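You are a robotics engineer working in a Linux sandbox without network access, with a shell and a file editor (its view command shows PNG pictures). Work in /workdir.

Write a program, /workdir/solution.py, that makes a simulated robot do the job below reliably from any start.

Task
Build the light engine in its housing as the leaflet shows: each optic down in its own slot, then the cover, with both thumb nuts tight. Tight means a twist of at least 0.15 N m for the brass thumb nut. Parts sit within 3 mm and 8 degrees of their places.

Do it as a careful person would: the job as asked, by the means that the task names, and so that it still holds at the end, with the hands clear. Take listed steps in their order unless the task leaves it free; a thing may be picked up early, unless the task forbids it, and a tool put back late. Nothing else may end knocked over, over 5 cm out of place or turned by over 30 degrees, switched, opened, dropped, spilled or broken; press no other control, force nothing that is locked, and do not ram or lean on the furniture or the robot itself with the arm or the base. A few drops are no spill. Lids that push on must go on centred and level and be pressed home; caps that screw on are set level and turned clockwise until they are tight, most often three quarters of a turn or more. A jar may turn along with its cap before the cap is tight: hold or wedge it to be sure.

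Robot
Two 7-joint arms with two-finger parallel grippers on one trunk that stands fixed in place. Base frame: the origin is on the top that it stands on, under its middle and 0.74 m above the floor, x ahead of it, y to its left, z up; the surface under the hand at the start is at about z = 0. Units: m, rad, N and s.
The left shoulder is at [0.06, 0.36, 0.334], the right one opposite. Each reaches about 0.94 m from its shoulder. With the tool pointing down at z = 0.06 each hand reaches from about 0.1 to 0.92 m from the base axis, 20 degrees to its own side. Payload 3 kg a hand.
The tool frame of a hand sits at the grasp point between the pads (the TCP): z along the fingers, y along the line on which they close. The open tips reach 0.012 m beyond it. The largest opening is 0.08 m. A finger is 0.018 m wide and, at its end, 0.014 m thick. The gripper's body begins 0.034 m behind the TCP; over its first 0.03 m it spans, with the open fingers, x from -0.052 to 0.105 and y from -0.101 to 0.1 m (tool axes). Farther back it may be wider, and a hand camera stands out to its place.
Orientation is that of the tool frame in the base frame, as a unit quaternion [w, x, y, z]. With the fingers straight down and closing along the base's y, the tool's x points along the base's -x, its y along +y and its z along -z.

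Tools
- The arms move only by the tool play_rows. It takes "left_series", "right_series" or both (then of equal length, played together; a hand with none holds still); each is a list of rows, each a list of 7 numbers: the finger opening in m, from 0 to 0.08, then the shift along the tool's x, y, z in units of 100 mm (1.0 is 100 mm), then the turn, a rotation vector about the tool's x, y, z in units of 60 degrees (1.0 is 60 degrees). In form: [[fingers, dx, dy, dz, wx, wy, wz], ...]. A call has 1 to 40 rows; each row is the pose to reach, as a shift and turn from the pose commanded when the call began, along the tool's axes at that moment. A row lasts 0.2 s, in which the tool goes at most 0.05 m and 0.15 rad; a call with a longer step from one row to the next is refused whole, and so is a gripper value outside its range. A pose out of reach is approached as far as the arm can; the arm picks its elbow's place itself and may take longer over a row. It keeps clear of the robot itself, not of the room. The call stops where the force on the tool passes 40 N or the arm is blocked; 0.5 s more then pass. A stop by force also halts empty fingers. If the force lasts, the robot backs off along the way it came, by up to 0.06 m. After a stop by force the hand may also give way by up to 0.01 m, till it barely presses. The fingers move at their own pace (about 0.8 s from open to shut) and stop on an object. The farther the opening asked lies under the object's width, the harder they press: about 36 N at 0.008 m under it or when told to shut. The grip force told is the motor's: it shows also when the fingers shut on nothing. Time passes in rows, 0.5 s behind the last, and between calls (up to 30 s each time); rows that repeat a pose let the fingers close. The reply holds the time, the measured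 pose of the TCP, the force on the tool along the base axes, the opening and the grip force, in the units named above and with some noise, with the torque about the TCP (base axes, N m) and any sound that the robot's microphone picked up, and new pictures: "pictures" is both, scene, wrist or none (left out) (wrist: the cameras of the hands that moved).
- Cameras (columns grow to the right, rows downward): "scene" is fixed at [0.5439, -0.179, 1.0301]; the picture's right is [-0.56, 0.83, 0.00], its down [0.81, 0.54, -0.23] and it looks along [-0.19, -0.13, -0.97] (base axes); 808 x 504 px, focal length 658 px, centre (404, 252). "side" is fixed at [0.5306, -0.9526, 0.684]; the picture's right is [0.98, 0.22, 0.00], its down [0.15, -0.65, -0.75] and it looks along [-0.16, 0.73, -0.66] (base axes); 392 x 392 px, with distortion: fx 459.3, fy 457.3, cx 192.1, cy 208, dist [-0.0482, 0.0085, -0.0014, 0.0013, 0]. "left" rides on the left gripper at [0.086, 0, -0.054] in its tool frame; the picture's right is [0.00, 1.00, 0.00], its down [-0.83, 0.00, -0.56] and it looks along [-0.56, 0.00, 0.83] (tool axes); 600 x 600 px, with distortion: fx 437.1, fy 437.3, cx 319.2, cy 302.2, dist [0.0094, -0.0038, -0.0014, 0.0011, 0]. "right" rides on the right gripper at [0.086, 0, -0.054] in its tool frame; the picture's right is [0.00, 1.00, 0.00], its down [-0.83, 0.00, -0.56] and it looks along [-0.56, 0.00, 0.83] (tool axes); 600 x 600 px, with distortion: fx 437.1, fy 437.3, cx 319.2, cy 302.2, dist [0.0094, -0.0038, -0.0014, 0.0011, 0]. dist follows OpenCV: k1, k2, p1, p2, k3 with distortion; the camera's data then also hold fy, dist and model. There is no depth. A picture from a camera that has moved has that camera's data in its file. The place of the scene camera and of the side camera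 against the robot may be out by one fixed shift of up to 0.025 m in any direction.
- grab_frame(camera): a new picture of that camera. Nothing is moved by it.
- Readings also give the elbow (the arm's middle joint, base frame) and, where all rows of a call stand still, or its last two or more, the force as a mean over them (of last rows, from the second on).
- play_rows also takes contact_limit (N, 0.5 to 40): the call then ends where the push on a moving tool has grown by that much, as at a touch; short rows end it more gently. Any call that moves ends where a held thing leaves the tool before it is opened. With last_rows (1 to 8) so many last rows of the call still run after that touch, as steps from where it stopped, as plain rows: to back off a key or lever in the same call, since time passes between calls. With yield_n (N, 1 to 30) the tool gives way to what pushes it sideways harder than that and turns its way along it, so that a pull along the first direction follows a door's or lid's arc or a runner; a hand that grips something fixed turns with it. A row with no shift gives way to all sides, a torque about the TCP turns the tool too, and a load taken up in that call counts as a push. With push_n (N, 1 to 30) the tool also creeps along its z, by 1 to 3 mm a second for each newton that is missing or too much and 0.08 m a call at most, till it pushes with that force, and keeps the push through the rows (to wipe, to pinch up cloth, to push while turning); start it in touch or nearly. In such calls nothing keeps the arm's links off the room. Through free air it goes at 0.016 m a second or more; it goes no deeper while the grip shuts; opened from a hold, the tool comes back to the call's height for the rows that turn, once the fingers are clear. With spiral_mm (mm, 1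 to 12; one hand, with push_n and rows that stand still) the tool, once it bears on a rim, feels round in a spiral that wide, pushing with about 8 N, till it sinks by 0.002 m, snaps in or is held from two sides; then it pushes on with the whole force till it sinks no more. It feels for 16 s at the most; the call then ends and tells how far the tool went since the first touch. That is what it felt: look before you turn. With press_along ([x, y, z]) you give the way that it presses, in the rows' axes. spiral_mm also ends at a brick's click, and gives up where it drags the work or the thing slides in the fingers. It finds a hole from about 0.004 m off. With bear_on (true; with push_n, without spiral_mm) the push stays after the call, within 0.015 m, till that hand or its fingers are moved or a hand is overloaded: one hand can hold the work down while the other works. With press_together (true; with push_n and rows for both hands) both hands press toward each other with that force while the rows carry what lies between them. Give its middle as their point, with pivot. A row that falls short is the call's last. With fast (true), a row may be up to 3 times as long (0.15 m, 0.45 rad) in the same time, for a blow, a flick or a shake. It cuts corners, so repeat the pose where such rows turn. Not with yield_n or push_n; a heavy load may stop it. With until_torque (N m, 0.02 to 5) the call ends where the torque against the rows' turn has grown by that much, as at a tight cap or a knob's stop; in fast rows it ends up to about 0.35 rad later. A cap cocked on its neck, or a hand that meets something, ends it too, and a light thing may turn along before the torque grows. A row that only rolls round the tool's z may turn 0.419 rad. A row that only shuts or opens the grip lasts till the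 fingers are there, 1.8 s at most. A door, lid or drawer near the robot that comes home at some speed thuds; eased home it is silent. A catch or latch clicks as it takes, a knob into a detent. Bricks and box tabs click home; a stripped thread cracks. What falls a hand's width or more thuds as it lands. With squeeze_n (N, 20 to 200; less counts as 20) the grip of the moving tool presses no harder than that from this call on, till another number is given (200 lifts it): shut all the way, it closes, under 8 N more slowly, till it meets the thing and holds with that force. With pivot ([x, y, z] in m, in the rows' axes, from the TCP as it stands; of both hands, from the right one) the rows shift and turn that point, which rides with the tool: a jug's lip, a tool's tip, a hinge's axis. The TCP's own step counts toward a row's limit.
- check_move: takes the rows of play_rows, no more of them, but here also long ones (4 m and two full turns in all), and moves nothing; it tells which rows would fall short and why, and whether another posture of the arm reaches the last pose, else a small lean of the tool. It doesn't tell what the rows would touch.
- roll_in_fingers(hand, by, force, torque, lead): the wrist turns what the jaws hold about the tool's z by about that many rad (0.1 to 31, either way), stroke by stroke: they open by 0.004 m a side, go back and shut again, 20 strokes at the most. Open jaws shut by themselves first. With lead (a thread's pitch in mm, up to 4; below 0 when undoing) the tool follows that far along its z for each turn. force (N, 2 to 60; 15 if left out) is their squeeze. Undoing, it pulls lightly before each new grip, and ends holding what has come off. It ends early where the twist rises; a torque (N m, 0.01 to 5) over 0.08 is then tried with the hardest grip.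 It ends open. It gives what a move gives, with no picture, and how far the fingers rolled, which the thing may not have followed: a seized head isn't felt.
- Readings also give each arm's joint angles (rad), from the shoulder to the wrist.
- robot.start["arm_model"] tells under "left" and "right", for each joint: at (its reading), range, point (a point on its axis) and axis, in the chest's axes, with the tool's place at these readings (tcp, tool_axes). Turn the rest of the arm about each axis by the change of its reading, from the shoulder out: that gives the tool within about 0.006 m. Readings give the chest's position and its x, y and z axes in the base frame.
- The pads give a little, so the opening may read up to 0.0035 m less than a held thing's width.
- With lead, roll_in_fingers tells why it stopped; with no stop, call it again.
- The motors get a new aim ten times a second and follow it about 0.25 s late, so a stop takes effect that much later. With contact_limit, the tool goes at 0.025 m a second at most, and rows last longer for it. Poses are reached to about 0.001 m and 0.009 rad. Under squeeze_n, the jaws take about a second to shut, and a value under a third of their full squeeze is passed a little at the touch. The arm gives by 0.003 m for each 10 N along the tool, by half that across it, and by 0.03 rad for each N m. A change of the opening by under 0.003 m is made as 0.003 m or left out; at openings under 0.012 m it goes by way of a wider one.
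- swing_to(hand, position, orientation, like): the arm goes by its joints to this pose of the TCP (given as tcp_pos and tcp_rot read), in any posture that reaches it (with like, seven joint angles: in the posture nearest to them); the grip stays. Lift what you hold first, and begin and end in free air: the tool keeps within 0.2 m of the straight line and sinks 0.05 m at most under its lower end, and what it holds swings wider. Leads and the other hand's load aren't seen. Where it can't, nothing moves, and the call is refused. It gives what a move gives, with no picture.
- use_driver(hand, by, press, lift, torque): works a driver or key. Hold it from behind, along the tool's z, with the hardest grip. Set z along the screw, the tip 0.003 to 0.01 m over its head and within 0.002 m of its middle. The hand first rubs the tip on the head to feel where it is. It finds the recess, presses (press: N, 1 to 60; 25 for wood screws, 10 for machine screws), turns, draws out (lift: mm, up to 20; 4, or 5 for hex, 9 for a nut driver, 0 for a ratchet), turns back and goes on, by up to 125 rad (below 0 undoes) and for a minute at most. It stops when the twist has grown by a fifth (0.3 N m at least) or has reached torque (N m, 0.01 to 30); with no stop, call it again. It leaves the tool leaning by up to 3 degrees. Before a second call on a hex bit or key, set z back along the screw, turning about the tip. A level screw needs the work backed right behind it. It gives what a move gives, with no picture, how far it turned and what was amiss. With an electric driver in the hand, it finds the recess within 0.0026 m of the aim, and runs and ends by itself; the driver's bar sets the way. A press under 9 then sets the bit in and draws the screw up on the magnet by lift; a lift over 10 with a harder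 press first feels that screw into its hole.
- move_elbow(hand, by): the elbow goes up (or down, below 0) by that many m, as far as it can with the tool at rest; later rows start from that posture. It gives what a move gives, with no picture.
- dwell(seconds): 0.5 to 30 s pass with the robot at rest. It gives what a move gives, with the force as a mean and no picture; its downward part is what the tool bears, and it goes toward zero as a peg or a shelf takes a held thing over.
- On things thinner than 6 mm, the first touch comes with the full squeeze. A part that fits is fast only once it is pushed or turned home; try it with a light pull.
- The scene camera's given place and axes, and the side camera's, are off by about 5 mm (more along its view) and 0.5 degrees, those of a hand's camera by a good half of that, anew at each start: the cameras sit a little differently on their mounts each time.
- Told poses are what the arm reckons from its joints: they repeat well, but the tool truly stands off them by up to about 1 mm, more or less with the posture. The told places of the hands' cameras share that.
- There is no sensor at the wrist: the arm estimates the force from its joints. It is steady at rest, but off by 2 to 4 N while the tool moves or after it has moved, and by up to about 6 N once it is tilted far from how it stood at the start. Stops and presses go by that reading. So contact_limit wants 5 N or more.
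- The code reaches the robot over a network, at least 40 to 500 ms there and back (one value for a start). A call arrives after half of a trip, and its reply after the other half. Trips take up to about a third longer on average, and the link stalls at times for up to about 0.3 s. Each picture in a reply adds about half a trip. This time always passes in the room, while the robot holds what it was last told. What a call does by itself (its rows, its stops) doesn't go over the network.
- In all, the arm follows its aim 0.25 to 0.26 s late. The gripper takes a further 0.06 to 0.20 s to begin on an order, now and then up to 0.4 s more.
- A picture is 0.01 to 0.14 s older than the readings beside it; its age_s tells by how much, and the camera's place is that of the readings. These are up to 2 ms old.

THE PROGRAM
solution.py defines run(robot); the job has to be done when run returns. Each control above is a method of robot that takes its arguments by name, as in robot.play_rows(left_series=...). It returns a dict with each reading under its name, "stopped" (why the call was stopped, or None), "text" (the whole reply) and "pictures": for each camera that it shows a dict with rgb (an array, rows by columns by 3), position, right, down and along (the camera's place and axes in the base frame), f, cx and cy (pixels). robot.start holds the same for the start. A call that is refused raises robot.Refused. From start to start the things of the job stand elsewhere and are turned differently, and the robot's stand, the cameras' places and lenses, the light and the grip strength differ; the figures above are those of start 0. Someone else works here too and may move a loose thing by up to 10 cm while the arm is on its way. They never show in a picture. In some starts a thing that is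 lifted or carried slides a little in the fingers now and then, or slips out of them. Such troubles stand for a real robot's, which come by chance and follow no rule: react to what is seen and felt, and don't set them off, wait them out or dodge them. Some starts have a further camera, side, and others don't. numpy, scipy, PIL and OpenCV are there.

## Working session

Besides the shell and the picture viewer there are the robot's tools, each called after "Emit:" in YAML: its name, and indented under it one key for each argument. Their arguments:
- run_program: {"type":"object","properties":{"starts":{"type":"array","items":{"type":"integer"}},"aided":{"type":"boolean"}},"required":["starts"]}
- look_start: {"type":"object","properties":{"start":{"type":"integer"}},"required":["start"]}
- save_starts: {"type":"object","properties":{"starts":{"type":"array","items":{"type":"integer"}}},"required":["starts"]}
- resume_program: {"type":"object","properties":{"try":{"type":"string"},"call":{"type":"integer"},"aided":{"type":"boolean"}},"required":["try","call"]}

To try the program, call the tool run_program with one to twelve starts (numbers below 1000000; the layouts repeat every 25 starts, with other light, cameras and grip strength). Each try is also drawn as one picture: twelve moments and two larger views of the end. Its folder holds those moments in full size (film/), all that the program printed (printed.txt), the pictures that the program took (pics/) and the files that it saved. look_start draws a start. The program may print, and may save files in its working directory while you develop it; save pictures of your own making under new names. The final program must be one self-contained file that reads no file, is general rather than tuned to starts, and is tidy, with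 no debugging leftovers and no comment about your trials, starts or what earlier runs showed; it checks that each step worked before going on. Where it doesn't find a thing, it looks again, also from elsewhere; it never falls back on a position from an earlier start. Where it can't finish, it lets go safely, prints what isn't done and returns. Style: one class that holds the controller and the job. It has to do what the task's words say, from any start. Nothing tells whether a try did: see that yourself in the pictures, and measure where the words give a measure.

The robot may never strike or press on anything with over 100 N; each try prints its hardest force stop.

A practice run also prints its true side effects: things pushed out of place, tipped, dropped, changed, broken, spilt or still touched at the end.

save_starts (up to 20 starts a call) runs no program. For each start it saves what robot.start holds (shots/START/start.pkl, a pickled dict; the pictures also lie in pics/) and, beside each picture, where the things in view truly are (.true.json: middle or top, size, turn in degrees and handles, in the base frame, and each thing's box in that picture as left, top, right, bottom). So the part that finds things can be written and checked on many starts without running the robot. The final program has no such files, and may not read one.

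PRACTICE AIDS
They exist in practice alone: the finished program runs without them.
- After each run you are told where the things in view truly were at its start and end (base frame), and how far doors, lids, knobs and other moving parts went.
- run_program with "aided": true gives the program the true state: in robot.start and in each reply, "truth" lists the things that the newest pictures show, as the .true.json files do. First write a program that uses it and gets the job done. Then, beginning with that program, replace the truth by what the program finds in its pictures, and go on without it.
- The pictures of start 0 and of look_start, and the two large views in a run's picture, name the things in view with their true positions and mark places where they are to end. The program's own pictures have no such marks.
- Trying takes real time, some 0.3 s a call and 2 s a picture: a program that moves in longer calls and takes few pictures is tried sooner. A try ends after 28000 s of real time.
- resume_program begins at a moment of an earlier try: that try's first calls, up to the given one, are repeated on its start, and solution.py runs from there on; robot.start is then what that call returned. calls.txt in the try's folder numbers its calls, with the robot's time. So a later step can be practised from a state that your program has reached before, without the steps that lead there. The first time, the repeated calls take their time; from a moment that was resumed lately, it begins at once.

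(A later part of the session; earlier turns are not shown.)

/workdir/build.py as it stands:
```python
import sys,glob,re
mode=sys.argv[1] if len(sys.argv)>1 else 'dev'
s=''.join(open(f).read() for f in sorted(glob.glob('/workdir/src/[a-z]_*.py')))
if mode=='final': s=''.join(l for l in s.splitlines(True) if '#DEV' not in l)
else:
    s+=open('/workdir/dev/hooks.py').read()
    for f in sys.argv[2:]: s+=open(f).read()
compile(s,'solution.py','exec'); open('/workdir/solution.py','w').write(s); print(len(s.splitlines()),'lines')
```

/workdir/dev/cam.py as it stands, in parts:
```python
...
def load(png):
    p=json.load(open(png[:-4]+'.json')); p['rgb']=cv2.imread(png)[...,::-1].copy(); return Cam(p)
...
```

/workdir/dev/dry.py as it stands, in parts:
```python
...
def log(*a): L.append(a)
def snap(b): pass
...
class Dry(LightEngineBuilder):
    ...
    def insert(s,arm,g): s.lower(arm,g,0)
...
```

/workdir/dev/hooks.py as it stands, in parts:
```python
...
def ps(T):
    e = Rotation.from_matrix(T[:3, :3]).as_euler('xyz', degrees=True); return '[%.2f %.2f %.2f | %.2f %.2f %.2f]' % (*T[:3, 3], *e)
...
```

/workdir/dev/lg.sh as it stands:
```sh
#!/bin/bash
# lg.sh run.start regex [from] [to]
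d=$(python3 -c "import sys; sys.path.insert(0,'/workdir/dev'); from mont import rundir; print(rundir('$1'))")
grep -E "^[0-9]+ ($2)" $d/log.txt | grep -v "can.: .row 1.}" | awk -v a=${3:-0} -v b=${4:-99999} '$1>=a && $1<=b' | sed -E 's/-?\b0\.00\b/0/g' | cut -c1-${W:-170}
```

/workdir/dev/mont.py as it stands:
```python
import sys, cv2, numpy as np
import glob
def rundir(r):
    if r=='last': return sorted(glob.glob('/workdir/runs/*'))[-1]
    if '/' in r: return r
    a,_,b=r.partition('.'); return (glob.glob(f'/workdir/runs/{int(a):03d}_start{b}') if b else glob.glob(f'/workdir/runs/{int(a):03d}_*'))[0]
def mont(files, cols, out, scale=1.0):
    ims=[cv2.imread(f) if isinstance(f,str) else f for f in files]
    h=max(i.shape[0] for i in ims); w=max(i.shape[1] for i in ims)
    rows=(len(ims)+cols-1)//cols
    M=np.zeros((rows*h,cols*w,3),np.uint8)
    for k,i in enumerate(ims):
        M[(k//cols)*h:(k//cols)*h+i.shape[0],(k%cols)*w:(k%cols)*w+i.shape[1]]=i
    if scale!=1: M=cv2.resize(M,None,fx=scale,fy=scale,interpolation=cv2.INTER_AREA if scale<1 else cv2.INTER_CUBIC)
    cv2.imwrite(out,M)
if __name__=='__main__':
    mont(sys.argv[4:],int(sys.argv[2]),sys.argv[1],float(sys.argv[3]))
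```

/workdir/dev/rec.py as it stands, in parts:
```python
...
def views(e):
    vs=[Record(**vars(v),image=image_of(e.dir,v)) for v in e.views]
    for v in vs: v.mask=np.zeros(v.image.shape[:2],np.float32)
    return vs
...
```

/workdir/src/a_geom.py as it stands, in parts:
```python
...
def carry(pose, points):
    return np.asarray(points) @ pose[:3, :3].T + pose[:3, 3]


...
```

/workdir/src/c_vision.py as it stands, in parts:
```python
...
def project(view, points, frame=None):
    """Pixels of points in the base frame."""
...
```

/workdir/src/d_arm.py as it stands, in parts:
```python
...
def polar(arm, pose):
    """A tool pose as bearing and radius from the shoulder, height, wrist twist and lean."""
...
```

```bash
cd /workdir && W=210 dev/lg.sh 46.53 "." 620 650 | grep -v "closing\|short"; grep -E "^ *(641|642|643|644)\b" runs/046_start53/calls.txt | cut -c1-220; cat dev/six.py | head -30; cat dev/rec.py | head -30
```

```text
621 seat cover 2 0.89 0.86 653 [-1.30 -0.80 -0.09 | 0.14 0.05 -0.18]
621 STEP nut
628 option right nut 21.49 [0 0 16.50 | -180.00 0 -120.00] 22 [47, 399, 16, -44, 0, 0] [53, 343, 71, 37, 0, 0]
630 locate nut 0.95 99 [331.35 -65.81 0 | 0 0 -11.25] [0.84 0.45 0 | 0 0 0]
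637 gripped 20.70 [-0.40 -0.30 0.90] [0.98 0.68 0.50 | 0.26 -0.01 -0.02]
641 housing 0 0 [0 0 0 | 0 0 0]
642 STOP touch
642 lowered 0.24 [-0.69 0 -0.24 | -0.10 0.10 -0.10] [-3.00 -2.00 2.10] [-0.213, 0.141, 0.988, 2.866]
643 STOP the force on the tool passed its limit at 52 N (the readings are from after the stop); the commanded pose is now the measured one
643 roll 0.72 1  ['stops so far: 1, the hardest at 52 N']
644 nut 0.92 145 [-0.43 -0.17 5.31 | 0 0 0] [-0.90 0.26 22.25 | 179.89 0.05 -175.53] [-0.017, 0.093, 0.843, 2.885, -0.342, 0.206, -0.229]
645 STOP touch
646 roll 17.80 7  ['stops so far: 1, the hardest at 52 N']
647 nut 0.94 207 [1.05 2.09 3.60 | 0 0 0] [0.45 0.22 19.44 | 179.76 0.69 64.06] [0.635, 0.072, 0.248, 2.892, -0.171, 0.178, 1.766]
650 roll 18.50 7  ['stops so far: 1, the hardest at 52 N']
641 1030.9 s grab_frame
642 1035.1 s play_rows
643 1039.7 s roll_in_fingers
644 1039.8 s grab_frame
import sys; sys.path.insert(0,'/workdir/dev')
from rec import *
# d.py run name halfmm call...
R=load(sys.argv[1]); ims=[]; half=float(sys.argv[3])
for c in map(int,sys.argv[4:]):
    e=[e for e in R if e.op=='fit' and e.call==c and sys.argv[2] in e.name]; e=max(e[-6:],key=lambda e:e.support*e.count); vs=views(e); f=form(e)
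    for v in vs:
        m=carry(e.out,f.middle); cc=project(v,m); h=half*v.fx/norm(m-v.frame[:3,3]); size=400; z=size/2/h
        M=np.array([[z,0,size/2-z*cc[0]],[0,z,size/2-z*cc[1]]]); im=cv2.warpAffine((255*(v.image[...,::-1]/255)**.7).astype(np.uint8),M,(size,size),flags=cv2.INTER_CUBIC)
        for p in outline_samples(v,f,e.out,joined([e.covered,v.robot])).pixels: cv2.circle(im,tuple(np.round((M[:,:2]@p+M[:,2])*4).astype(int).tolist()),4,(0,255,0),-1,8,2)
        ims.append(im[::-1,::-1].copy())
mont(ims,3,'/workdir/view/m1.png')
import sys; sys.path.insert(0,'/workdir/dev')
from off import *
from mont import rundir
_idx={}
def image_of(d,v):
    if d not in _idx: _idx[d]=[(f,np.array(json.load(open(f))['position'])*1e3) for f in sorted(glob.glob(d+'/pics/*.json'),key=lambda f:int(f.split('/')[-1].split('_')[0]))]
    c=[f for f,p in _idx[d] if norm(p-v.told[:3,3])<.01 and '/000_' not in f]
    if len(c)>1 and hasattr(v,'sum'): c=[f for f in c if int(cv2.imread(f[:-5]+'.png').sum())==v.sum] or c
    return cv2.imread(c[0][:-5]+'.png')[...,::-1].astype(np.float32)
def load(r):
    d=rundir(r); R=pickle.load(open(d+'/rec.pkl','rb'))
    for e in R: e.dir=d
    return R
def views(e):
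    vs=[Record(**vars(v),image=image_of(e.dir,v)) for v in e.views]
    for v in vs: v.mask=np.zeros(v.image.shape[:2],np.float32)
    return vs
def form(e): return KINDS[e.name].shape if e.name in KINDS else {'housing':HOUSING,'leaflet':LEAFLET}.get(e.name,e.form)
def crop(e,pose=None,size=400,f=None):
    v=views(e)[-1]; f=f or form(e); pose=e.out if pose is None else pose
    px=project(v,carry(pose,f.points)).clip(0,v.image.shape[1::-1]); c=(px.min(0)+px.max(0))/2; h=max(np.ptp(px,axis=0).max()*.65,30); z=size/2/h
    M=np.array([[z,0,size/2-z*c[0]],[0,z,size/2-z*c[1]]]); im=cv2.warpAffine((255*(v.image[...,::-1]/255)**.8).clip(0,255).astype(np.uint8),M,(size,size),flags=cv2.INTER_CUBIC)
    for p in outline_samples(v,f,pose,joined([e.covered,v.robot])).pixels: cv2.circle(im,tuple(np.round((M[:,:2]@p+M[:,2])*4).astype(int).tolist()),3,(0,255,0),-1,8,2)
    im=im[::-1,::-1].copy(); cv2.putText(im,f"{e.dir.split('/')[-1]}:{e.call} {e.name} {getattr(e,'support',0):.2f}",(3,14),0,.5,(0,255,255),1); return im
if __name__=='__main__':
    # rec.py run cols size call[:name] ...
    R=load(sys.argv[1]); ims=[]
    for a in sys.argv[4:]:
        c,_,n=a.partition(':'); es=[e for e in R if e.op=='fit' and e.call==int(c) and (n in e.name if n else e.name not in('housing','rack'))]
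        ims.append(crop(es[-1],size=int(sys.argv[3])))
```

View /workdir/runs/046_start66/film.png

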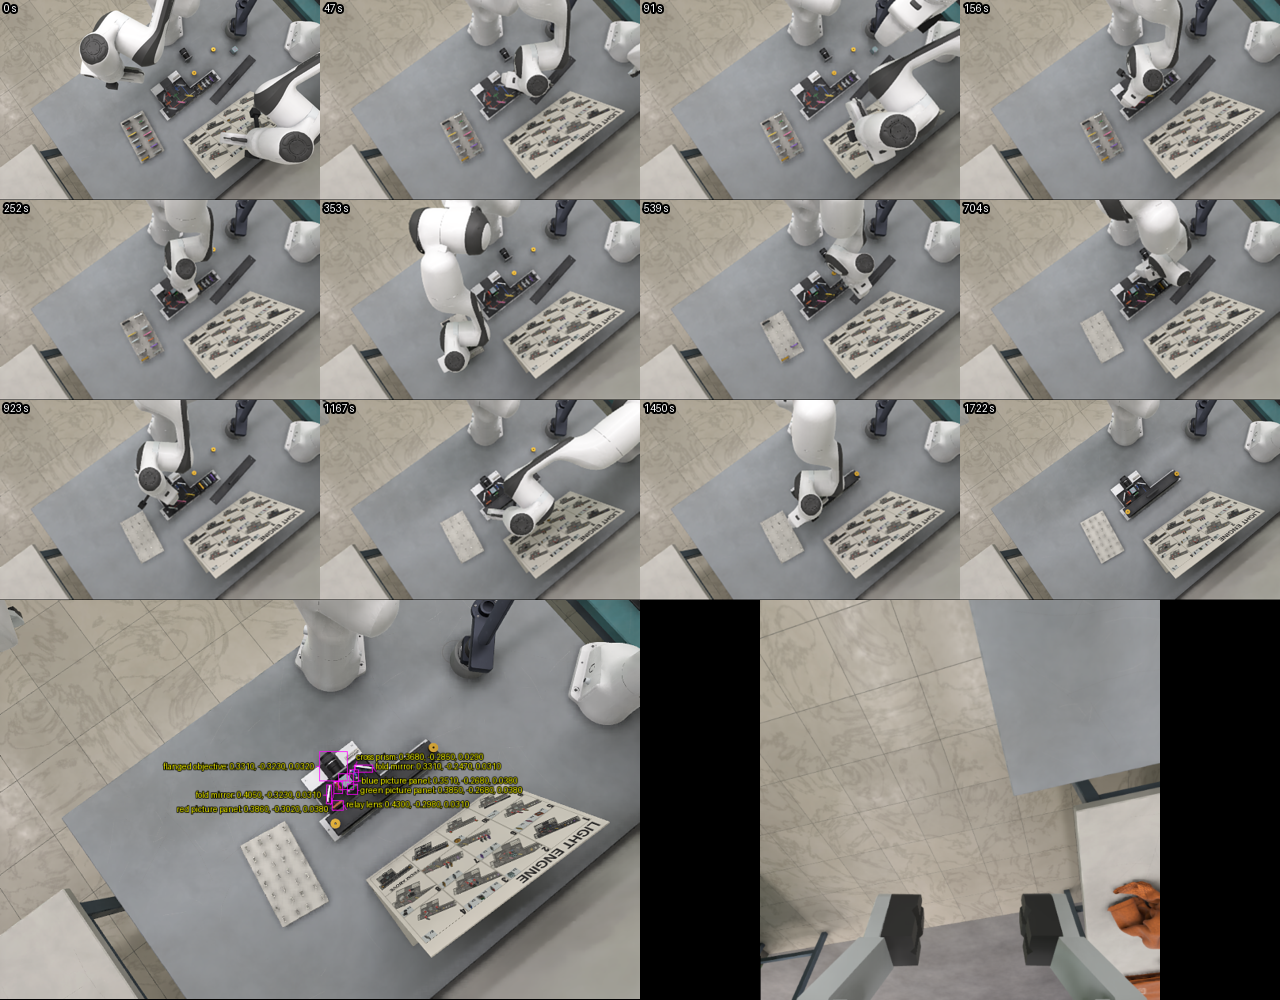

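```bash
cd /workdir && cat > /tmp/t2.py <<'EOF'
import sys,re; sys.path.insert(0,'/workdir/dev')
from dry import *
for d in sorted(glob.glob('/workdir/runs/04[36]_start*')):
    S=pickle.load(open(d+'/snap.pkl','rb')); txt=open(d+'/log.txt').read(); seen=[]
    for c,blob in S.items():
        s=pickle.loads(blob)
        for a in s['arms']:
            if a is not s['active']:
                x=(a.side[0],*polar(a,a.pose)[:3].round(-1).astype(int).tolist())
                if not seen or x!=seen[-1][1]: seen.append((c,x))
    print(d[-11:],txt.count('other arm'),s['arms'][0].shoulder.round(),*['%d:%s%d/%d/%d'%(c,*x) for c,x in seen][:6])
EOF
python3 /tmp/t2.py
```

```text
043_start50 14 [ 60. 360. 334.] 58:l-30/330/560 626:r-60/460/560 710:l-30/330/560
043_start52 9 [ 60. 360. 334.] 56:l-30/330/560 479:r-60/460/560 600:l-30/330/560
043_start55 6 [ 60. 360. 334.] 54:l-30/330/560 264:r-60/460/560 316:l-30/330/560 368:r-60/460/560 394:l-30/330/560 609:r-60/460/560
043_start57 16 [ 60. 360. 334.] 55:l-30/330/560 505:r-60/460/560 627:l-30/330/560 699:r-60/460/560 737:l-30/330/560
043_start61 12 [ 60. 360. 334.] 51:l-30/330/560 134:r-60/460/560 187:l-30/330/560 241:r-60/460/560 269:l-30/330/560 524:r-60/460/560
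043_start63 9 [ 60. 360. 334.] 55:l-30/330/560 194:r-60/460/560 249:l-30/330/560 535:r-60/460/560 574:l-30/330/560 677:r-60/460/560
043_start64 13 [ 60. 360. 334.] 57:l-30/330/560 214:r-60/460/560 269:l-30/330/560 527:r-60/460/560 622:l-30/330/560 665:r-60/460/560
043_start68 4 [ 60. 360. 334.] 55:l-30/330/560 493:r-60/460/560 624:l-30/330/560
043_start70 9 [ 60. 360. 334.] 57:l-30/330/560 105:r-60/460/560 167:l-30/330/560 483:r-60/460/560 621:l-30/330/560
043_start71 2 [ 60. 360. 334.] 54:l-30/330/560 594:r-60/460/560
043_start72 6 [ 60. 360. 334.] 53:l-30/330/560 414:r-60/460/560 602:l-30/330/560
043_start76 15 [ 60. 360. 334.] 52:r30/330/560 90:l60/460/560 663:r30/330/560 697:l60/460/560 725:r30/330/560 755:l60/460/560
046_start53 5 [ 60. 360. 334.] 65:l-30/330/560 537:r-60/460/560 663:l-30/330/560
046_start54 6 [ 60. 360. 334.] 59:l-30/330/560 110:r-60/460/560 171:l-30/330/560 636:r-60/460/560 693:l-30/330/560
046_start56 10 [ 60. 360. 334.] 59:l-30/460/560 559:r-60/460/560 701:l-30/330/560
046_start58 72 [ 60. 360. 334.] 61:l-30/330/560 115:r-60/460/560 221:l-30/330/560 573:r-60/460/560 600:l-30/330/560 840:r-60/460/560
046_start59 35 [ 60. 360. 334.] 56:l-30/330/560 105:r-60/460/560 166:l-30/330/560 483:r-60/460/560 881:l-30/330/560 1003:r-60/460/560
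046_start60 2 [ 60. 360. 334.] 62:l-30/330/560
046_start62 3 [ 60. 360. 334.] 60:l-30/330/560 112:r-60/460/560 174:l-30/330/560 672:r-60/460/560 742:l-30/330/560
046_start65 3 [ 60. 360. 334.] 59:l-30/330/560 109:r-60/460/560 171:l-30/330/560 757:r-60/460/560
046_start66 41 [ 60. 360. 334.] 108:l-30/330/560 659:r-60/460/560 784:l-30/330/560
046_start67 2 [ 60. 360. 334.] 59:l-30/330/560 564:r-60/460/560 687:l-30/330/560
046_start69 2 [ 60. 360. 334.] 60:l-30/330/560 515:r-60/460/560 585:l-30/330/560
046_start73 19 [ 60. 360. 334.] 59:l-30/330/560 465:r-60/460/560 676:l-30/330/560 750:r-60/460/560 803:l-30/330/560
```

```bash
cd /workdir && W=200 dev/lg.sh 46.58 "MAP|option|found|gripped|SETB|STOP|lowered|extra" 60 260; ls runs/046_start58/film | head -20; grep -E "^(13[0-9]|15[6-9]|16[01]) " runs/046_start58/calls.txt | tr '\n' ';'
```

```text
61 MAP housing [368.43 -285.33 0.29 | 0.04 0 -45.08]
61 MAP leaflet [547.53 -156.54 1.73 | 0 0 -57.56]
61 MAP rack [501.92 -484.88 0 | 0 0 -17.80]
61 MAP cover [204.20 111.63 0 | 0 0 144.05]
61 MAP objective [204.52 -147.83 0 | 0 0 61.93]
61 MAP prism [223.46 -370.77 0 | 0 0 46.64]
61 MAP nut [158.81 -212.01 0 | 0 0 -11.25]
61 MAP nut [171.49 -261.30 0 | 0 0 -16.87]
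72 option left prism 77.41 [0 0 26.00 | 180.00 30.00 0] 26 [-77, 749, 26, -11, -25, -17] [-64, 715, 38, -26, -28, -10]
118 option left prism 27.46 [0 0 26.00 | 180.00 -30.00 180.00] 26 [-77, 749, 26, 169, -25, -17] [-64, 715, 38, 154, -28, -10]
128 gripped 25.80 [1.20 -0.80 0.20] [0.43 -0.35 0.71 | -0.10 0.16 -0.31]
158 STOP touch
158 lowered 20.00 [11.06 -0.43 -16.70 | -0.25 0.09 0.13] [-0.20 -2.30 0.30] [0.927, 1.258, 0.34, 1.021]
159 STOP touch
159 lowered 19.90 [9.62 -0.43 -17.43 | 0.01 -0.09 0.30] [0.30 -2.80 0.10] [0.927, 1.251, 0.335, 1.031]
161 SETBACK the arm was stopped while it carried the prism
192 found prism slant 0 [119.71 -59.33 16.80]   
201 option right prism 34.68 [0 0 26.00 | 180.00 0 0] 26 [-8, 355, 26, -97, 0, 0] [14, 317, 38, -104, 0, 0]
210 gripped 25.80 [-0.20 0.50 1.40] [0.39 -0.25 -0.10 | 0.41 0.03 -0.14]
215 STOP touch
215 lowered -0.15 [0.20 0.11 0.15 | -0.03 -0.49 0.16] [-0.70 0.20 0.10] [-0.34, 0.241, 0.333, 2.852]
223 option right red panel 17.30 [0 0 29.00 | -180.00 0 -90.00] 28 [-23, 495, 37, 51, 0, 0] [10, 330, 41, 80, 0, 0]
232 gripped 27.90 [-1.10 -1.50 0.90] [0.42 -0.58 0.06 | -0.14 -0.39 -0.07]
237 lowered -0.24 [0.12 -0.09 0.24 | 0.07 0.34 -0.34] [-1.90 0.60 4.40] [-0.513, 0.255, 0.457, 2.827]
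249 option right green panel 21.59 [0 3.00 29.00 | -180.00 0 -90.00] 28 [-24, 428, 37, 51, 0, 0] [16, 341, 41, -16, 0, 0]
258 gripped 27.90 [-0.40 -0.90 1.70] [0.19 -0.10 0.37 | -0.39 0.14 0.07]
00_0s.png
01_49s.png
02_128s.png
03_200s.png
04_370s.png
05_729s.png
06_929s.png
07_1290s.png
08_1588s.png
09_1960s.png
10_2728s.png
11_2992s.png
130 176.8 s check_move;131 177.0 s check_move;132 179.7 s play_rows;133 180.0 s check_move;134 180.3 s check_move;135 180.7 s check_move;136 181.1 s check_move;137 181.5 s check_move;138 181.8 s check_move;139 182.2 s check_move;156 205.6 s play_rows;157 207.2 s play_rows;158 210.2 s play_rows;159 212.1 s play_rows;160 213.7 s play_rows;161 215.4 s play_rows;
```

```bash
cd /workdir && cat > dev/x20.py <<'EOF'
# look at the state
def DEV_MAIN(b):
    for a in b.arms: print(a.side, ps(a.pose), polar(a, a.pose).round(), a.joints)
    for c in ("scene", "left", "right"): b.robot.grab_frame(camera=c)
    with suppress(b.robot.Refused): b.robot.grab_frame(camera="side")
EOF
python3 build.py dev dev/x20.py
```

```text
2060 lines
```

Emit:
resume_program:
  try: "046_start58"
  call: 159

```text
start 58: the program ran to its end; ended at 214 s after 4 calls; force stops 0; side effects: optics prism is still touched; picture: runs/047_start58/film.png
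truly, at the start (base frame, m): ultraviolet filter middle [0.49, -0.413, 0.027], turned -18.0 degrees; lens array middle [0.461, -0.504, 0.027], turned -18.0 degrees; lens array middle [0.534, -0.494, 0.027], turned -18.0 degrees; polarising converter middle [0.563, -0.403, 0.027], turned -18.0 degrees; condenser middle [0.504, -0.585, 0.027], turned -18.0 degrees; yellow colour splitter middle [0.524, -0.525, 0.027], turned -18.0 degrees; pink colour splitter middle [0.471, -0.474, 0.027], turned -18.0 degrees; fold mirror middle [0.442, -0.565, 0.027], turned -18.0 degrees; fold mirror middle [0.553, -0.433, 0.027], turned -18.0 degrees; fold mirror middle [0.5, -0.383, 0.027], turned -18.0 degrees; relay lens middle [0.481, -0.443, 0.027], turned -18.0 degrees; blue picture panel middle [0.543, -0.464, 0.034], turned -18.0 degrees; green picture panel middle [0.451, -0.535, 0.034], turned -18.0 degrees; red picture panel middle [0.514, -0.555, 0.034], turned -18.0 degrees; cross prism middle [0.223, -0.371, 0.017], turned -132.0 degrees; flanged objective middle [0.204, -0.148, 0.02], turned 62.0 degrees
truly, at the end (base frame, m): ultraviolet filter middle [0.49, -0.413, 0.027], turned -18.0 degrees; lens array middle [0.461, -0.504, 0.027], turned -18.0 degrees; lens array middle [0.534, -0.494, 0.027], turned -18.0 degrees; polarising converter middle [0.563, -0.403, 0.027], turned -18.0 degrees; condenser middle [0.504, -0.585, 0.027], turned -18.0 degrees; yellow colour splitter middle [0.524, -0.525, 0.027], turned -18.0 degrees; pink colour splitter middle [0.471, -0.474, 0.027], turned -18.0 degrees; fold mirror middle [0.442, -0.565, 0.027], turned -18.0 degrees; fold mirror middle [0.553, -0.433, 0.027], turned -18.0 degrees; fold mirror middle [0.5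, -0.383, 0.027], turned -18.0 degrees; relay lens middle [0.481, -0.443, 0.027], turned -18.0 degrees; blue picture panel middle [0.543, -0.464, 0.034], turned -18.0 degrees; green picture panel middle [0.451, -0.535, 0.034], turned -18.0 degrees; red picture panel middle [0.514, -0.555, 0.034], turned -18.0 degrees; cross prism middle [0.411, -0.412, 0.017], turned -60.0 degrees; flanged objective middle [0.204, -0.148, 0.02], turned 62.0 degrees
left [411.40 -412.60 45.50 | -179.81 -30.07 -60.35] [ -66.  849.   46. -130.    3.  -30.] [0.927, 1.251, 0.335, 1.031, -0.703, 0.424, -2.66]
right [290.30 -758.60 559.50 | -179.74 0.02 120.10] [-60. 460. 560. -45.  -0.  -0.] [-1.237, -0.276, 0.159, 1.78, 0.04, 1.634, -0.038]
```

```bash
cd /workdir && for f in runs/03[5-9]*/log.txt runs/04[0-6]*/log.txt; do grep -H -B3 -A1 "passed its limit" $f | sed -E 's/runs\/([0-9]+)_start([0-9]+)\/log.txt/\1.\2/; s/\(the readings.*//' | cut -c1-185; done 2>/dev/null | grep -v "^044" | head -70
```

```text
035.11-102 locate prism 0.97 249 [348.28 -375.17 0.00 | 0.00 0.00 -8.90] [0.23 0.25 0.00 | 0.00 0.00 0.21]
035.11-106 gripped 26.00 [-1.10 1.70 -1.50] [-0.19 -0.31 0.05 | -0.05 0.10 -0.35]
035.11-110 housing 0.98 418 [0.17 0.08 -0.13 | 0.00 0.00 -0.02]
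035.11:111 STOP stopped in row 23 (right hand): the force on the tool passed its limit at 40 N 
035.11-111 lowered -0.32 [-0.12 0.60 0.30 | -0.09 0.11 -0.51] [-0.70 -0.40 -1.10] [0.124, 0.162, 0.365, 2.889]
--
035.11-121 rack 0.93 918 [518.47 -356.96 0.10 | 0.00 0.00 -48.37]
035.11-121 locate red panel 0.78 162 [492.47 -424.23 8.10 | 0.00 0.00 -48.29] [0.01 -0.12 0.00 | 0.00 0.00 0.08]
035.11-125 gripped 27.00 [-2.40 2.10 -1.00] [-0.52 0.17 0.00 | -0.13 -0.17 0.18]
035.11:129 STOP stopped in row 20 (right hand): the force on the tool passed its limit at 46 N 
035.11-129 lowered 0.20 [0.14 -0.14 -0.15 | -0.11 -0.07 -0.19] [-2.50 0.40 1.40] [0.461, 0.229, 0.831, 2.871]
035.15-2601 takes cover 0.00 71
035.15-2609 option right cover 58.83 [0.00 5.00 19.00 | 180.00 -15.00 -90.00] 70.00 [88, 249, 19, -13, -8, 13] [-33, 475, 19, 18, -13, 7]
035.15-2612 locate cover 0.55 447 [71.01 -116.13 0.00 | 0.00 -0.00 30.17] [-0.20 -0.87 0.00 | 0.00 0.00 0.01]
035.15:2616 STOP stopped in row 3 (right hand): the force on the tool passed its limit at 98 N 
035.15-2616 gripped 69.60 [0.00 0.10 11.00] [0.36 0.51 -0.32 | -0.01 0.41 -0.13]
035.5-775 locate cover 0.92 552 [205.15 134.92 0.00 | 0.00 0.00 48.90] [0.68 0.32 0.00 | 0.00 0.00 -0.00]
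035.5-779 gripped 9.60 [-1.10 -1.00 3.50] [0.50 0.30 0.00 | -0.16 -0.20 0.13]
035.5-783 housing 0.97 33 [-0.07 -0.88 0.28 | -0.00 -0.00 -0.01]
035.5:784 STOP stopped in row 13 (right hand): the force on the tool passed its limit at 40 N 
035.5-784 lowered 12.53 [-0.03 -1.14 -12.53 | -0.10 0.08 -0.17] [-1.80 -1.90 2.40] [-0.332, 0.065, 1.037, 2.897]
035.5:786 STOP stopped in row 7 (right hand): the force on the tool passed its limit at 40 N 
035.5-786 lowered 0.93 [0.30 -0.43 -0.93 | -0.10 0.08 -0.17] [-1.00 -0.60 0.40] [-0.192, 0.136, 0.824, 2.875]
037.27-143 locate mirror 0.99 118 [355.02 -474.02 8.40 | 0.00 0.00 -68.44] [-0.39 0.11 0.00 | 0.00 0.00 -0.11]
037.27-147 gripped 4.90 [1.00 -0.20 -1.00] [0.11 -0.20 -0.08 | -0.17 -0.14 -0.09]
037.27-152 housing 0.99 388 [-0.40 -0.02 -0.27 | -0.00 0.00 0.01]
037.27:153 STOP stopped in row 23 (right hand): the force on the tool passed its limit at 40 N 
037.27-153 lowered 0.38 [0.24 0.09 -0.33 | 0.24 0.03 -0.30] [-1.00 -0.40 0.20] [-0.471, 0.222, 0.768, 2.845]
039.25-573 option left nut 15.15 [-0.00 0.00 21.75 | 180.00 0.00 90.00] 22.00 [-84, 566, 22, 45, 0, 0] [-79, 486, 22, 4, 0, 0]
039.25-579 locate nut 0.92 137 [115.27 -202.75 0.00 | 0.00 0.00 5.62] [-1.45 0.44 0.00 | 0.00 0.00 -0.00]
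039.25-583 gripped 20.80 [-0.30 -2.00 0.80] [-0.20 0.51 -0.55 | -0.01 0.16 -0.05]
039.25:588 STOP stopped in row 19 (left hand): the force on the tool passed its limit at 40 N 
039.25-588 lowered 0.20 [-0.26 0.33 -0.20 | 0.18 0.21 -0.16] [0.20 0.50 0.20] [1.365, 0.473, 0.005, 2.396]
039.29-464 raised [0.911, 0.967, 0.457, 1.391, -0.429, 0.637, -0.164] 70.99 79.60
039.29-465 locate objective 0.93 230 [256.58 -406.31 0.00 | 0.00 0.00 -93.56] [0.52 -0.19 0.00 | 0.00 0.00 -0.50]
039.29-469 gripped 4.30 [1.40 -1.30 0.10] [0.12 -0.57 -0.50 | 0.09 -0.21 -0.06]
039.29:475 STOP stopped in row 5 (left hand): the force on the tool passed its limit at 40 N 
039.29-478 STOP touch
043.63-554 takes cover 0.00 70
043.63-560 option right cover 32.75 [-0.00 -5.00 19.00 | 180.00 15.00 -90.00] 70.00 [79, 340, 19, 18, 13, -7] [61, 463, 19, -76, -8, -13]
043.63-563 locate cover 0.77 375 [122.35 -23.90 0.00 | 0.00 0.00 52.44] [0.80 -1.16 0.00 | 0.00 0.00 -0.02]
043.63:567 STOP stopped in row 3 (right hand): the force on the tool passed its limit at 65 N 
043.63-567 gripped 69.50 [1.20 1.00 8.20] [0.06 0.45 0.91 | -0.27 0.02 -0.22]
043.68-159 locate mirror 0.93 256 [487.33 -565.69 7.73 | 0.00 0.00 -13.70] [-0.14 0.03 0.00 | 0.00 0.00 0.22]
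043.68-163 gripped 4.90 [-0.40 1.00 -0.10] [0.01 -0.47 -0.69 | -0.04 0.06 -0.03]
043.68-167 housing 0.99 510 [0.22 0.28 -0.12 | -0.00 0.00 -0.01]
043.68:168 STOP stopped in row 23 (right hand): the force on the tool passed its limit at 40 N 
043.68-168 lowered -0.22 [0.56 0.28 0.38 | 0.04 -0.16 -0.07] [-1.30 -0.30 1.00] [-0.517, 0.232, 0.808, 2.84]
043.71-526 takes converter 0.00 133
043.71-528 option right converter 59.49 [-21.67 0.00 23.18 | 180.00 64.18 180.00] 8.00 [38, 331, 51, -129, 29, -12] [28, 471, 40, -133, 26, 1]
043.71-531 locate converter 0.63 59 [310.41 -136.23 31.22 | 98.57 75.65 49.33] [-0.03 -0.13 -0.17 | -0.08 0.02 -0.00]
043.71:535 STOP stopped in row 1 (right hand): the force on the tool passed its limit at 53 N 
043.71-535 gripped 0.00 [-2.30 -0.30 -1.00] [2.16 -5.07 -4.66 | 0.56 -0.07 0.49]
--
--
046.53-641 housing 0.00 0 [-0.00 0.00 0.00 | 0.00 0.00 0.00]
046.53-642 STOP touch
046.53-642 lowered 0.24 [-0.69 -0.00 -0.24 | -0.10 0.10 -0.10] [-3.00 -2.00 2.10] [-0.213, 0.141, 0.988, 2.866]
046.53:643 STOP the force on the tool passed its limit at 52 N 
046.53-643 roll 0.72 1  ['stops so far: 1, the hardest at 52 N']
```

```bash
cd /workdir && cat > /tmp/t3.py <<'EOF'
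import sys; sys.path.insert(0,'/workdir/dev')
from rec import *
ims=[]
for r in ('46.53','46.56','46.60','46.67','46.69','46.73'):
    R=load(r); es=[e for e in R if e.op=='fit' and e.name=='cover' and len(e.views)==1]
    e=min(es,key=lambda e:norm(e.views[0].frame[:3,3]-e.out[:3,3])); v=views(e)[0]
    m=carry(e.out,(0,0,10)); cc=project(v,m); h=52*v.fx/norm(m-v.frame[:3,3]); size=440; z=size/2/h
    M=np.array([[z,0,size/2-z*cc[0]],[0,z,size/2-z*cc[1]]]); im=cv2.warpAffine((255*(v.image[...,::-1]/255)**.5).astype(np.uint8),M,(size,size),flags=cv2.INTER_CUBIC)
    ims.append(im[::-1,::-1].copy())
mont(ims,3,'/workdir/view/m1.png')
EOF
python3 /tmp/t3.py
```

```text
(no output)
```

View /workdir/view/m1.png

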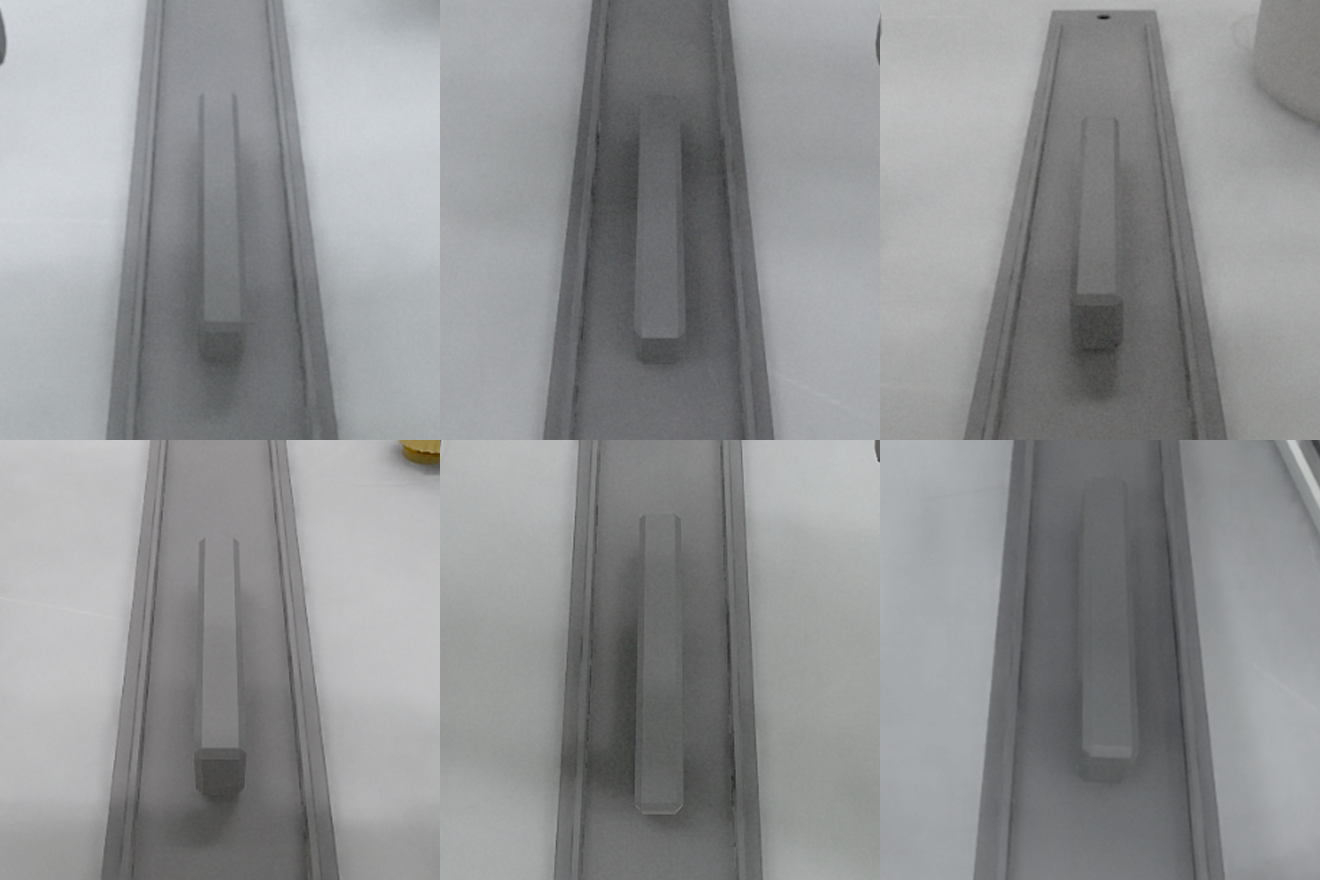

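```bash
cd /workdir && grep -H -A3 -E "option \w+ cover .* 70.00 " runs/0[2-4]*/log.txt | sed -E 's/runs\/([0-9]+)_start([0-9]+)\/log.txt/\1.\2/; s/\(the readings.*//' | grep -v locate | cut -c1-150 | head -20; python3 dev/six.py 46.62 objective 55 486; W=200 dev/lg.sh 46.62 "option|found|gripped|SETB|locate" 494 560
```

```text
035.15:2532 option left cover 9.99 [0.00 0.00 19.00 | 180.00 0.00 -90.00] 70.00 [-76, 399, 19, -107, 0, 0] [-89, 475, 19, -106, 0, 0]
035.15-2541 gripped 69.60 [-0.80 1.10 2.00] [0.09 0.58 0.10 | 0.20 0.16 -0.07]
035.15-2545 elbow left [0.822, 0.473, 0.621, 2.419, -0.723, 0.417, -2.128] 101.08 [-472.42 183.21 584.03]
--
035.15:2609 option right cover 58.83 [0.00 5.00 19.00 | 180.00 -15.00 -90.00] 70.00 [88, 249, 19, -13, -8, 13] [-33, 475, 19, 18, -13, 7]
035.15-2616 STOP stopped in row 3 (right hand): the force on the tool passed its limit at 98 N 
035.15-2616 gripped 69.60 [0.00 0.10 11.00] [0.36 0.51 -0.32 | -0.01 0.41 -0.13]
--
035.23:561 option left cover 20.37 [0.00 -2.37 19.68 | 180.00 -15.28 90.00] 70.00 [-73, 614, 51, 39, 10, -1] [-78, 487, 20, 93, -11, 10]
035.23-569 gripped 69.60 [-0.60 1.70 3.50] [-0.53 0.30 0.20 | -0.07 0.26 0.31]
035.23-575 STOP touch
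--
037.38:1119 option left cover 22.49 [0.00 0.00 20.25 | 180.00 15.00 -90.00] 70.00 [-80, 386, 20, -92, -10, 11] [-85, 461, 20, -80, -12, 9]
037.38-1127 gripped 69.40 [-1.20 -1.40 1.40] [0.51 -0.16 -0.81 | 0.12 -0.08 0.04]
037.38-1131 elbow left [0.895, 0.426, 0.506, 2.4, -0.016, 0.538, -2.271] 64.69 [-433.55 177.11 589.25]
--
037.38:1154 option left cover 19.27 [0.00 -5.00 19.00 | 180.00 -15.00 90.00] 70.00 [-84, 464, 19, 99, -12, 9] [-53, 358, 19, 128, -15, 2]
037.38-1161 gripped 69.40 [-1.50 0.10 1.40] [-0.52 -0.31 0.28 | 0.41 0.25 0.21]
037.38-1168 STOP touch
--
494 SETBACK the fingers did not close on the objective
512 found objective slant 0 [91.67 -208.50 19.27]   
514 option right objective 40.93 [-15.00 28.00 47.75 | 180.00 15.00 180.00] 5.00 [-38, 267, 48, 116, 5, 14] [15, 510, 48, 120, 4, 14]
516 locate objective 0.68 235 [285.47 -497.19 0 | 0 0 122.56] [0.01 -0.07 0 | 0 0 -0.72]
523 gripped 4.60 [-0.10 0.60 0.30] [0.49 0.03 0.54 | 0.05 0.18 0.34]
547 found objective slant 0 [60.87 179.81 19.40]   
549 option right objective 47.75 [0 -15.00 22.00 | -180.00 -15.00 -90.00] 33.50 [20, 509, 22, -155, 14, -5] [6, 261, 35, -6, -9, 12]
551 locate objective 0.70 243 [538.58 -201.53 0 | 0 0 -179.17] [-0.12 0.39 0 | 0 0 0.38]
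558 gripped 33.30 [-0.30 1.10 -0.10] [-0.07 0.24 -0.02 | -0.19 -0.13 -0.01]
```

View /workdir/view/m1.png

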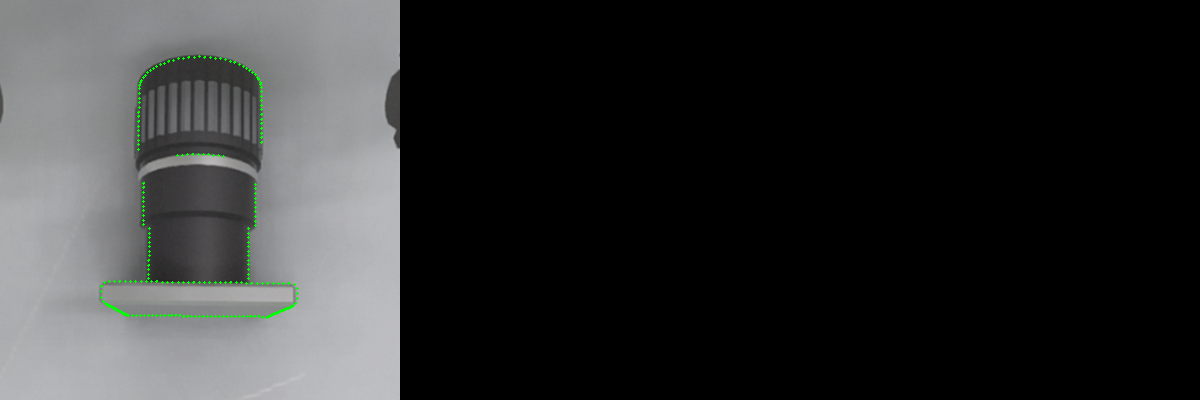

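```bash
cd /workdir && W=170 dev/lg.sh 46.59 "option|found|gripped|SETB|STOP|examined|REFUSED|unw|seek|STEP" 465 900 | head -60; echo; W=190 dev/lg.sh 46.65 "option|found|gripped|SETB|STOP|closing|lowered|STEP" 312 460 | head -40
```

```text
471 STEP objective
477 option left objective 19.12 [0 28.00 41.00 | 180.00 0 -90.00] 44.00 [-90, 512, 41, 63, 0, 0] [-56, 435, 41, -49, 0, 0]
483 SETBACK the objective is not where it was
498 REFUSED swing_to it found no way there; nothing moved
554 examined objective 6 0.86 300.06 [-52.08 -138.56 -0.01 | 0.12 0.18 17.38]
554 found objective slant 0 [-400.79 -193.97 20.16]   
554 unwind [0.103, -0.293, 1.948, 2.3, 0.251, 1.176, -3.381] [-72.50 -38.50 -11.65]
559 unwound [-0.051, -0.213, 2.107, 2.304, 0.164, 1.159, -3.309]
864 option right objective 69.18 [-30.00 28.00 40.50 | 180.00 -43.00 0] 5.00 [122, 282, 41, 30, -42, 11] [5, 495, 40, -140, 43, -4]
873 gripped 4.10 [-0.90 -2.90 0.80] [0.24 -0.24 -0.32 | 0.17 -0.26 -0.17]
899 examined objective 6 0.84 390.71 [581.18 -284.58 0 | -0.24 -0.11 89.61]
899 found objective slant 0 [149.88 150.64 19.63]   
899 unwind [-1.115, 1.052, 1.377, 2.117, -1.058, 1.274, 0.824] [27.72 -241.71 -136.00]

312 STOP stopped in row 8 (right hand): the held thing left the tool; the commanded pose is now the measured one
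314 SETBACK the relay lens slipped out of the fingers
332 found relay lens slant 90 [224.81 86.82 21.42]   
334 option right ultraviolet filter 22.40 [0 0 39.50 | 180.00 -15.00 -90.00] 36.00 [-1, 546, 48, -8, -9, 12] [-34, 474, 40, -11, -8, 12]
340 closing 39.00 39.20 [1.20 1.20 0.20]
341 closing 35.90 36.40 [1.30 0.70 0.50]
342 closing 32.80 35.60 [1.00 1.10 0.60]
343 gripped 35.30 [2.50 -1.30 0.90] [0.14 0.09 0.48 | 0.45 0.12 0.13]
347 lowered -0.07 [0.05 -0.12 0.09 | -0.03 -0.17 0.23] [0.30 -3.10 0.20] [-0.845, 0.468, 0.258, 2.286]
367 found ultraviolet filter slant 90 [314.55 -165.42 2.50]   
369 option right relay lens 60.85 [-15.24 9.09 19.00 | 90.00 0 31.18] 38.00 [-2, 529, 39, -50, -3, -28] [21, 474, 18, -6, -11, 14]
375 closing 41.00 40.90 [0 0 -0.10]
376 closing 37.90 38.10 [0 0 0]
377 closing 34.80 35.00 [0 0.10 0]
378 closing 31.70 31.90 [-0.60 -1.10 -0.50]
379 closing 28.60 29.10 [-0.50 -1.10 -0.50]
380 closing 25.50 26.00 [-0.60 -1.00 -0.40]
381 closing 22.40 22.10 [-0.60 -1.10 -0.40]
382 closing 19.30 19.00 [-0.50 -1.00 -0.50]
383 closing 16.20 16.00 [-0.60 -1.00 -0.50]
384 closing 13.10 12.90 [-0.60 -1.10 -0.40]
385 closing 10.00 10.10 [-0.70 -1.10 -0.40]
386 closing 6.90 6.20 [-0.70 -1.10 -0.30]
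387 closing 3.80 3.10 [-0.60 -1.10 -0.30]
388 closing 0.70 0 [-0.50 -1.00 -0.50]
389 closing -2.40 0 [-0.60 -1.10 -0.60]
390 gripped 0 [2.40 -3.00 2.60] [0.49 0.05 0.07 | 0.05 0.28 0.24]
392 SETBACK the fingers did not close on the relay lens
410 found relay lens slant 107 [227.98 89.20 16.10]   
412 option right relay lens 66.68 [0 -12.58 -0.54 | -180.00 79.03 -90.00] 28.00 [-4, 531, 34, 36, -27, 6] [49, 466, 16, 86, -8, -7]
418 closing 31.00 31.40 [-1.90 -0.40 -1.70]
419 closing 27.90 28.00 [-1.90 -0.50 -1.60]
420 closing 24.80 27.20 [-1.90 -0.50 -1.60]
421 gripped 26.90 [0.10 -1.10 1.10] [0.54 0.07 -0.09 | -0.07 0.43 -0.31]
425 STOP touch
425 lowered 0.43 [0.45 -0.24 -0.35 | 0.13 0.08 -0.10] [1.60 -0.80 1.00] [0.183, 0.569, 0.543, 2.386]
445 found relay lens slant 90 [-209.84 180.41 2.69]   
447 option right relay lens 83.43 [0 14.00 29.00 | -180.00 -62.00 -90.00] 28.00 [52, 448, 17, -97, -22, -17] [-28, 372, 29, -107, 55, 29]
453 closing 31.00 31.10 [0 -0.10 0]
454 closing 27.90 28.00 [0 0 0]
```

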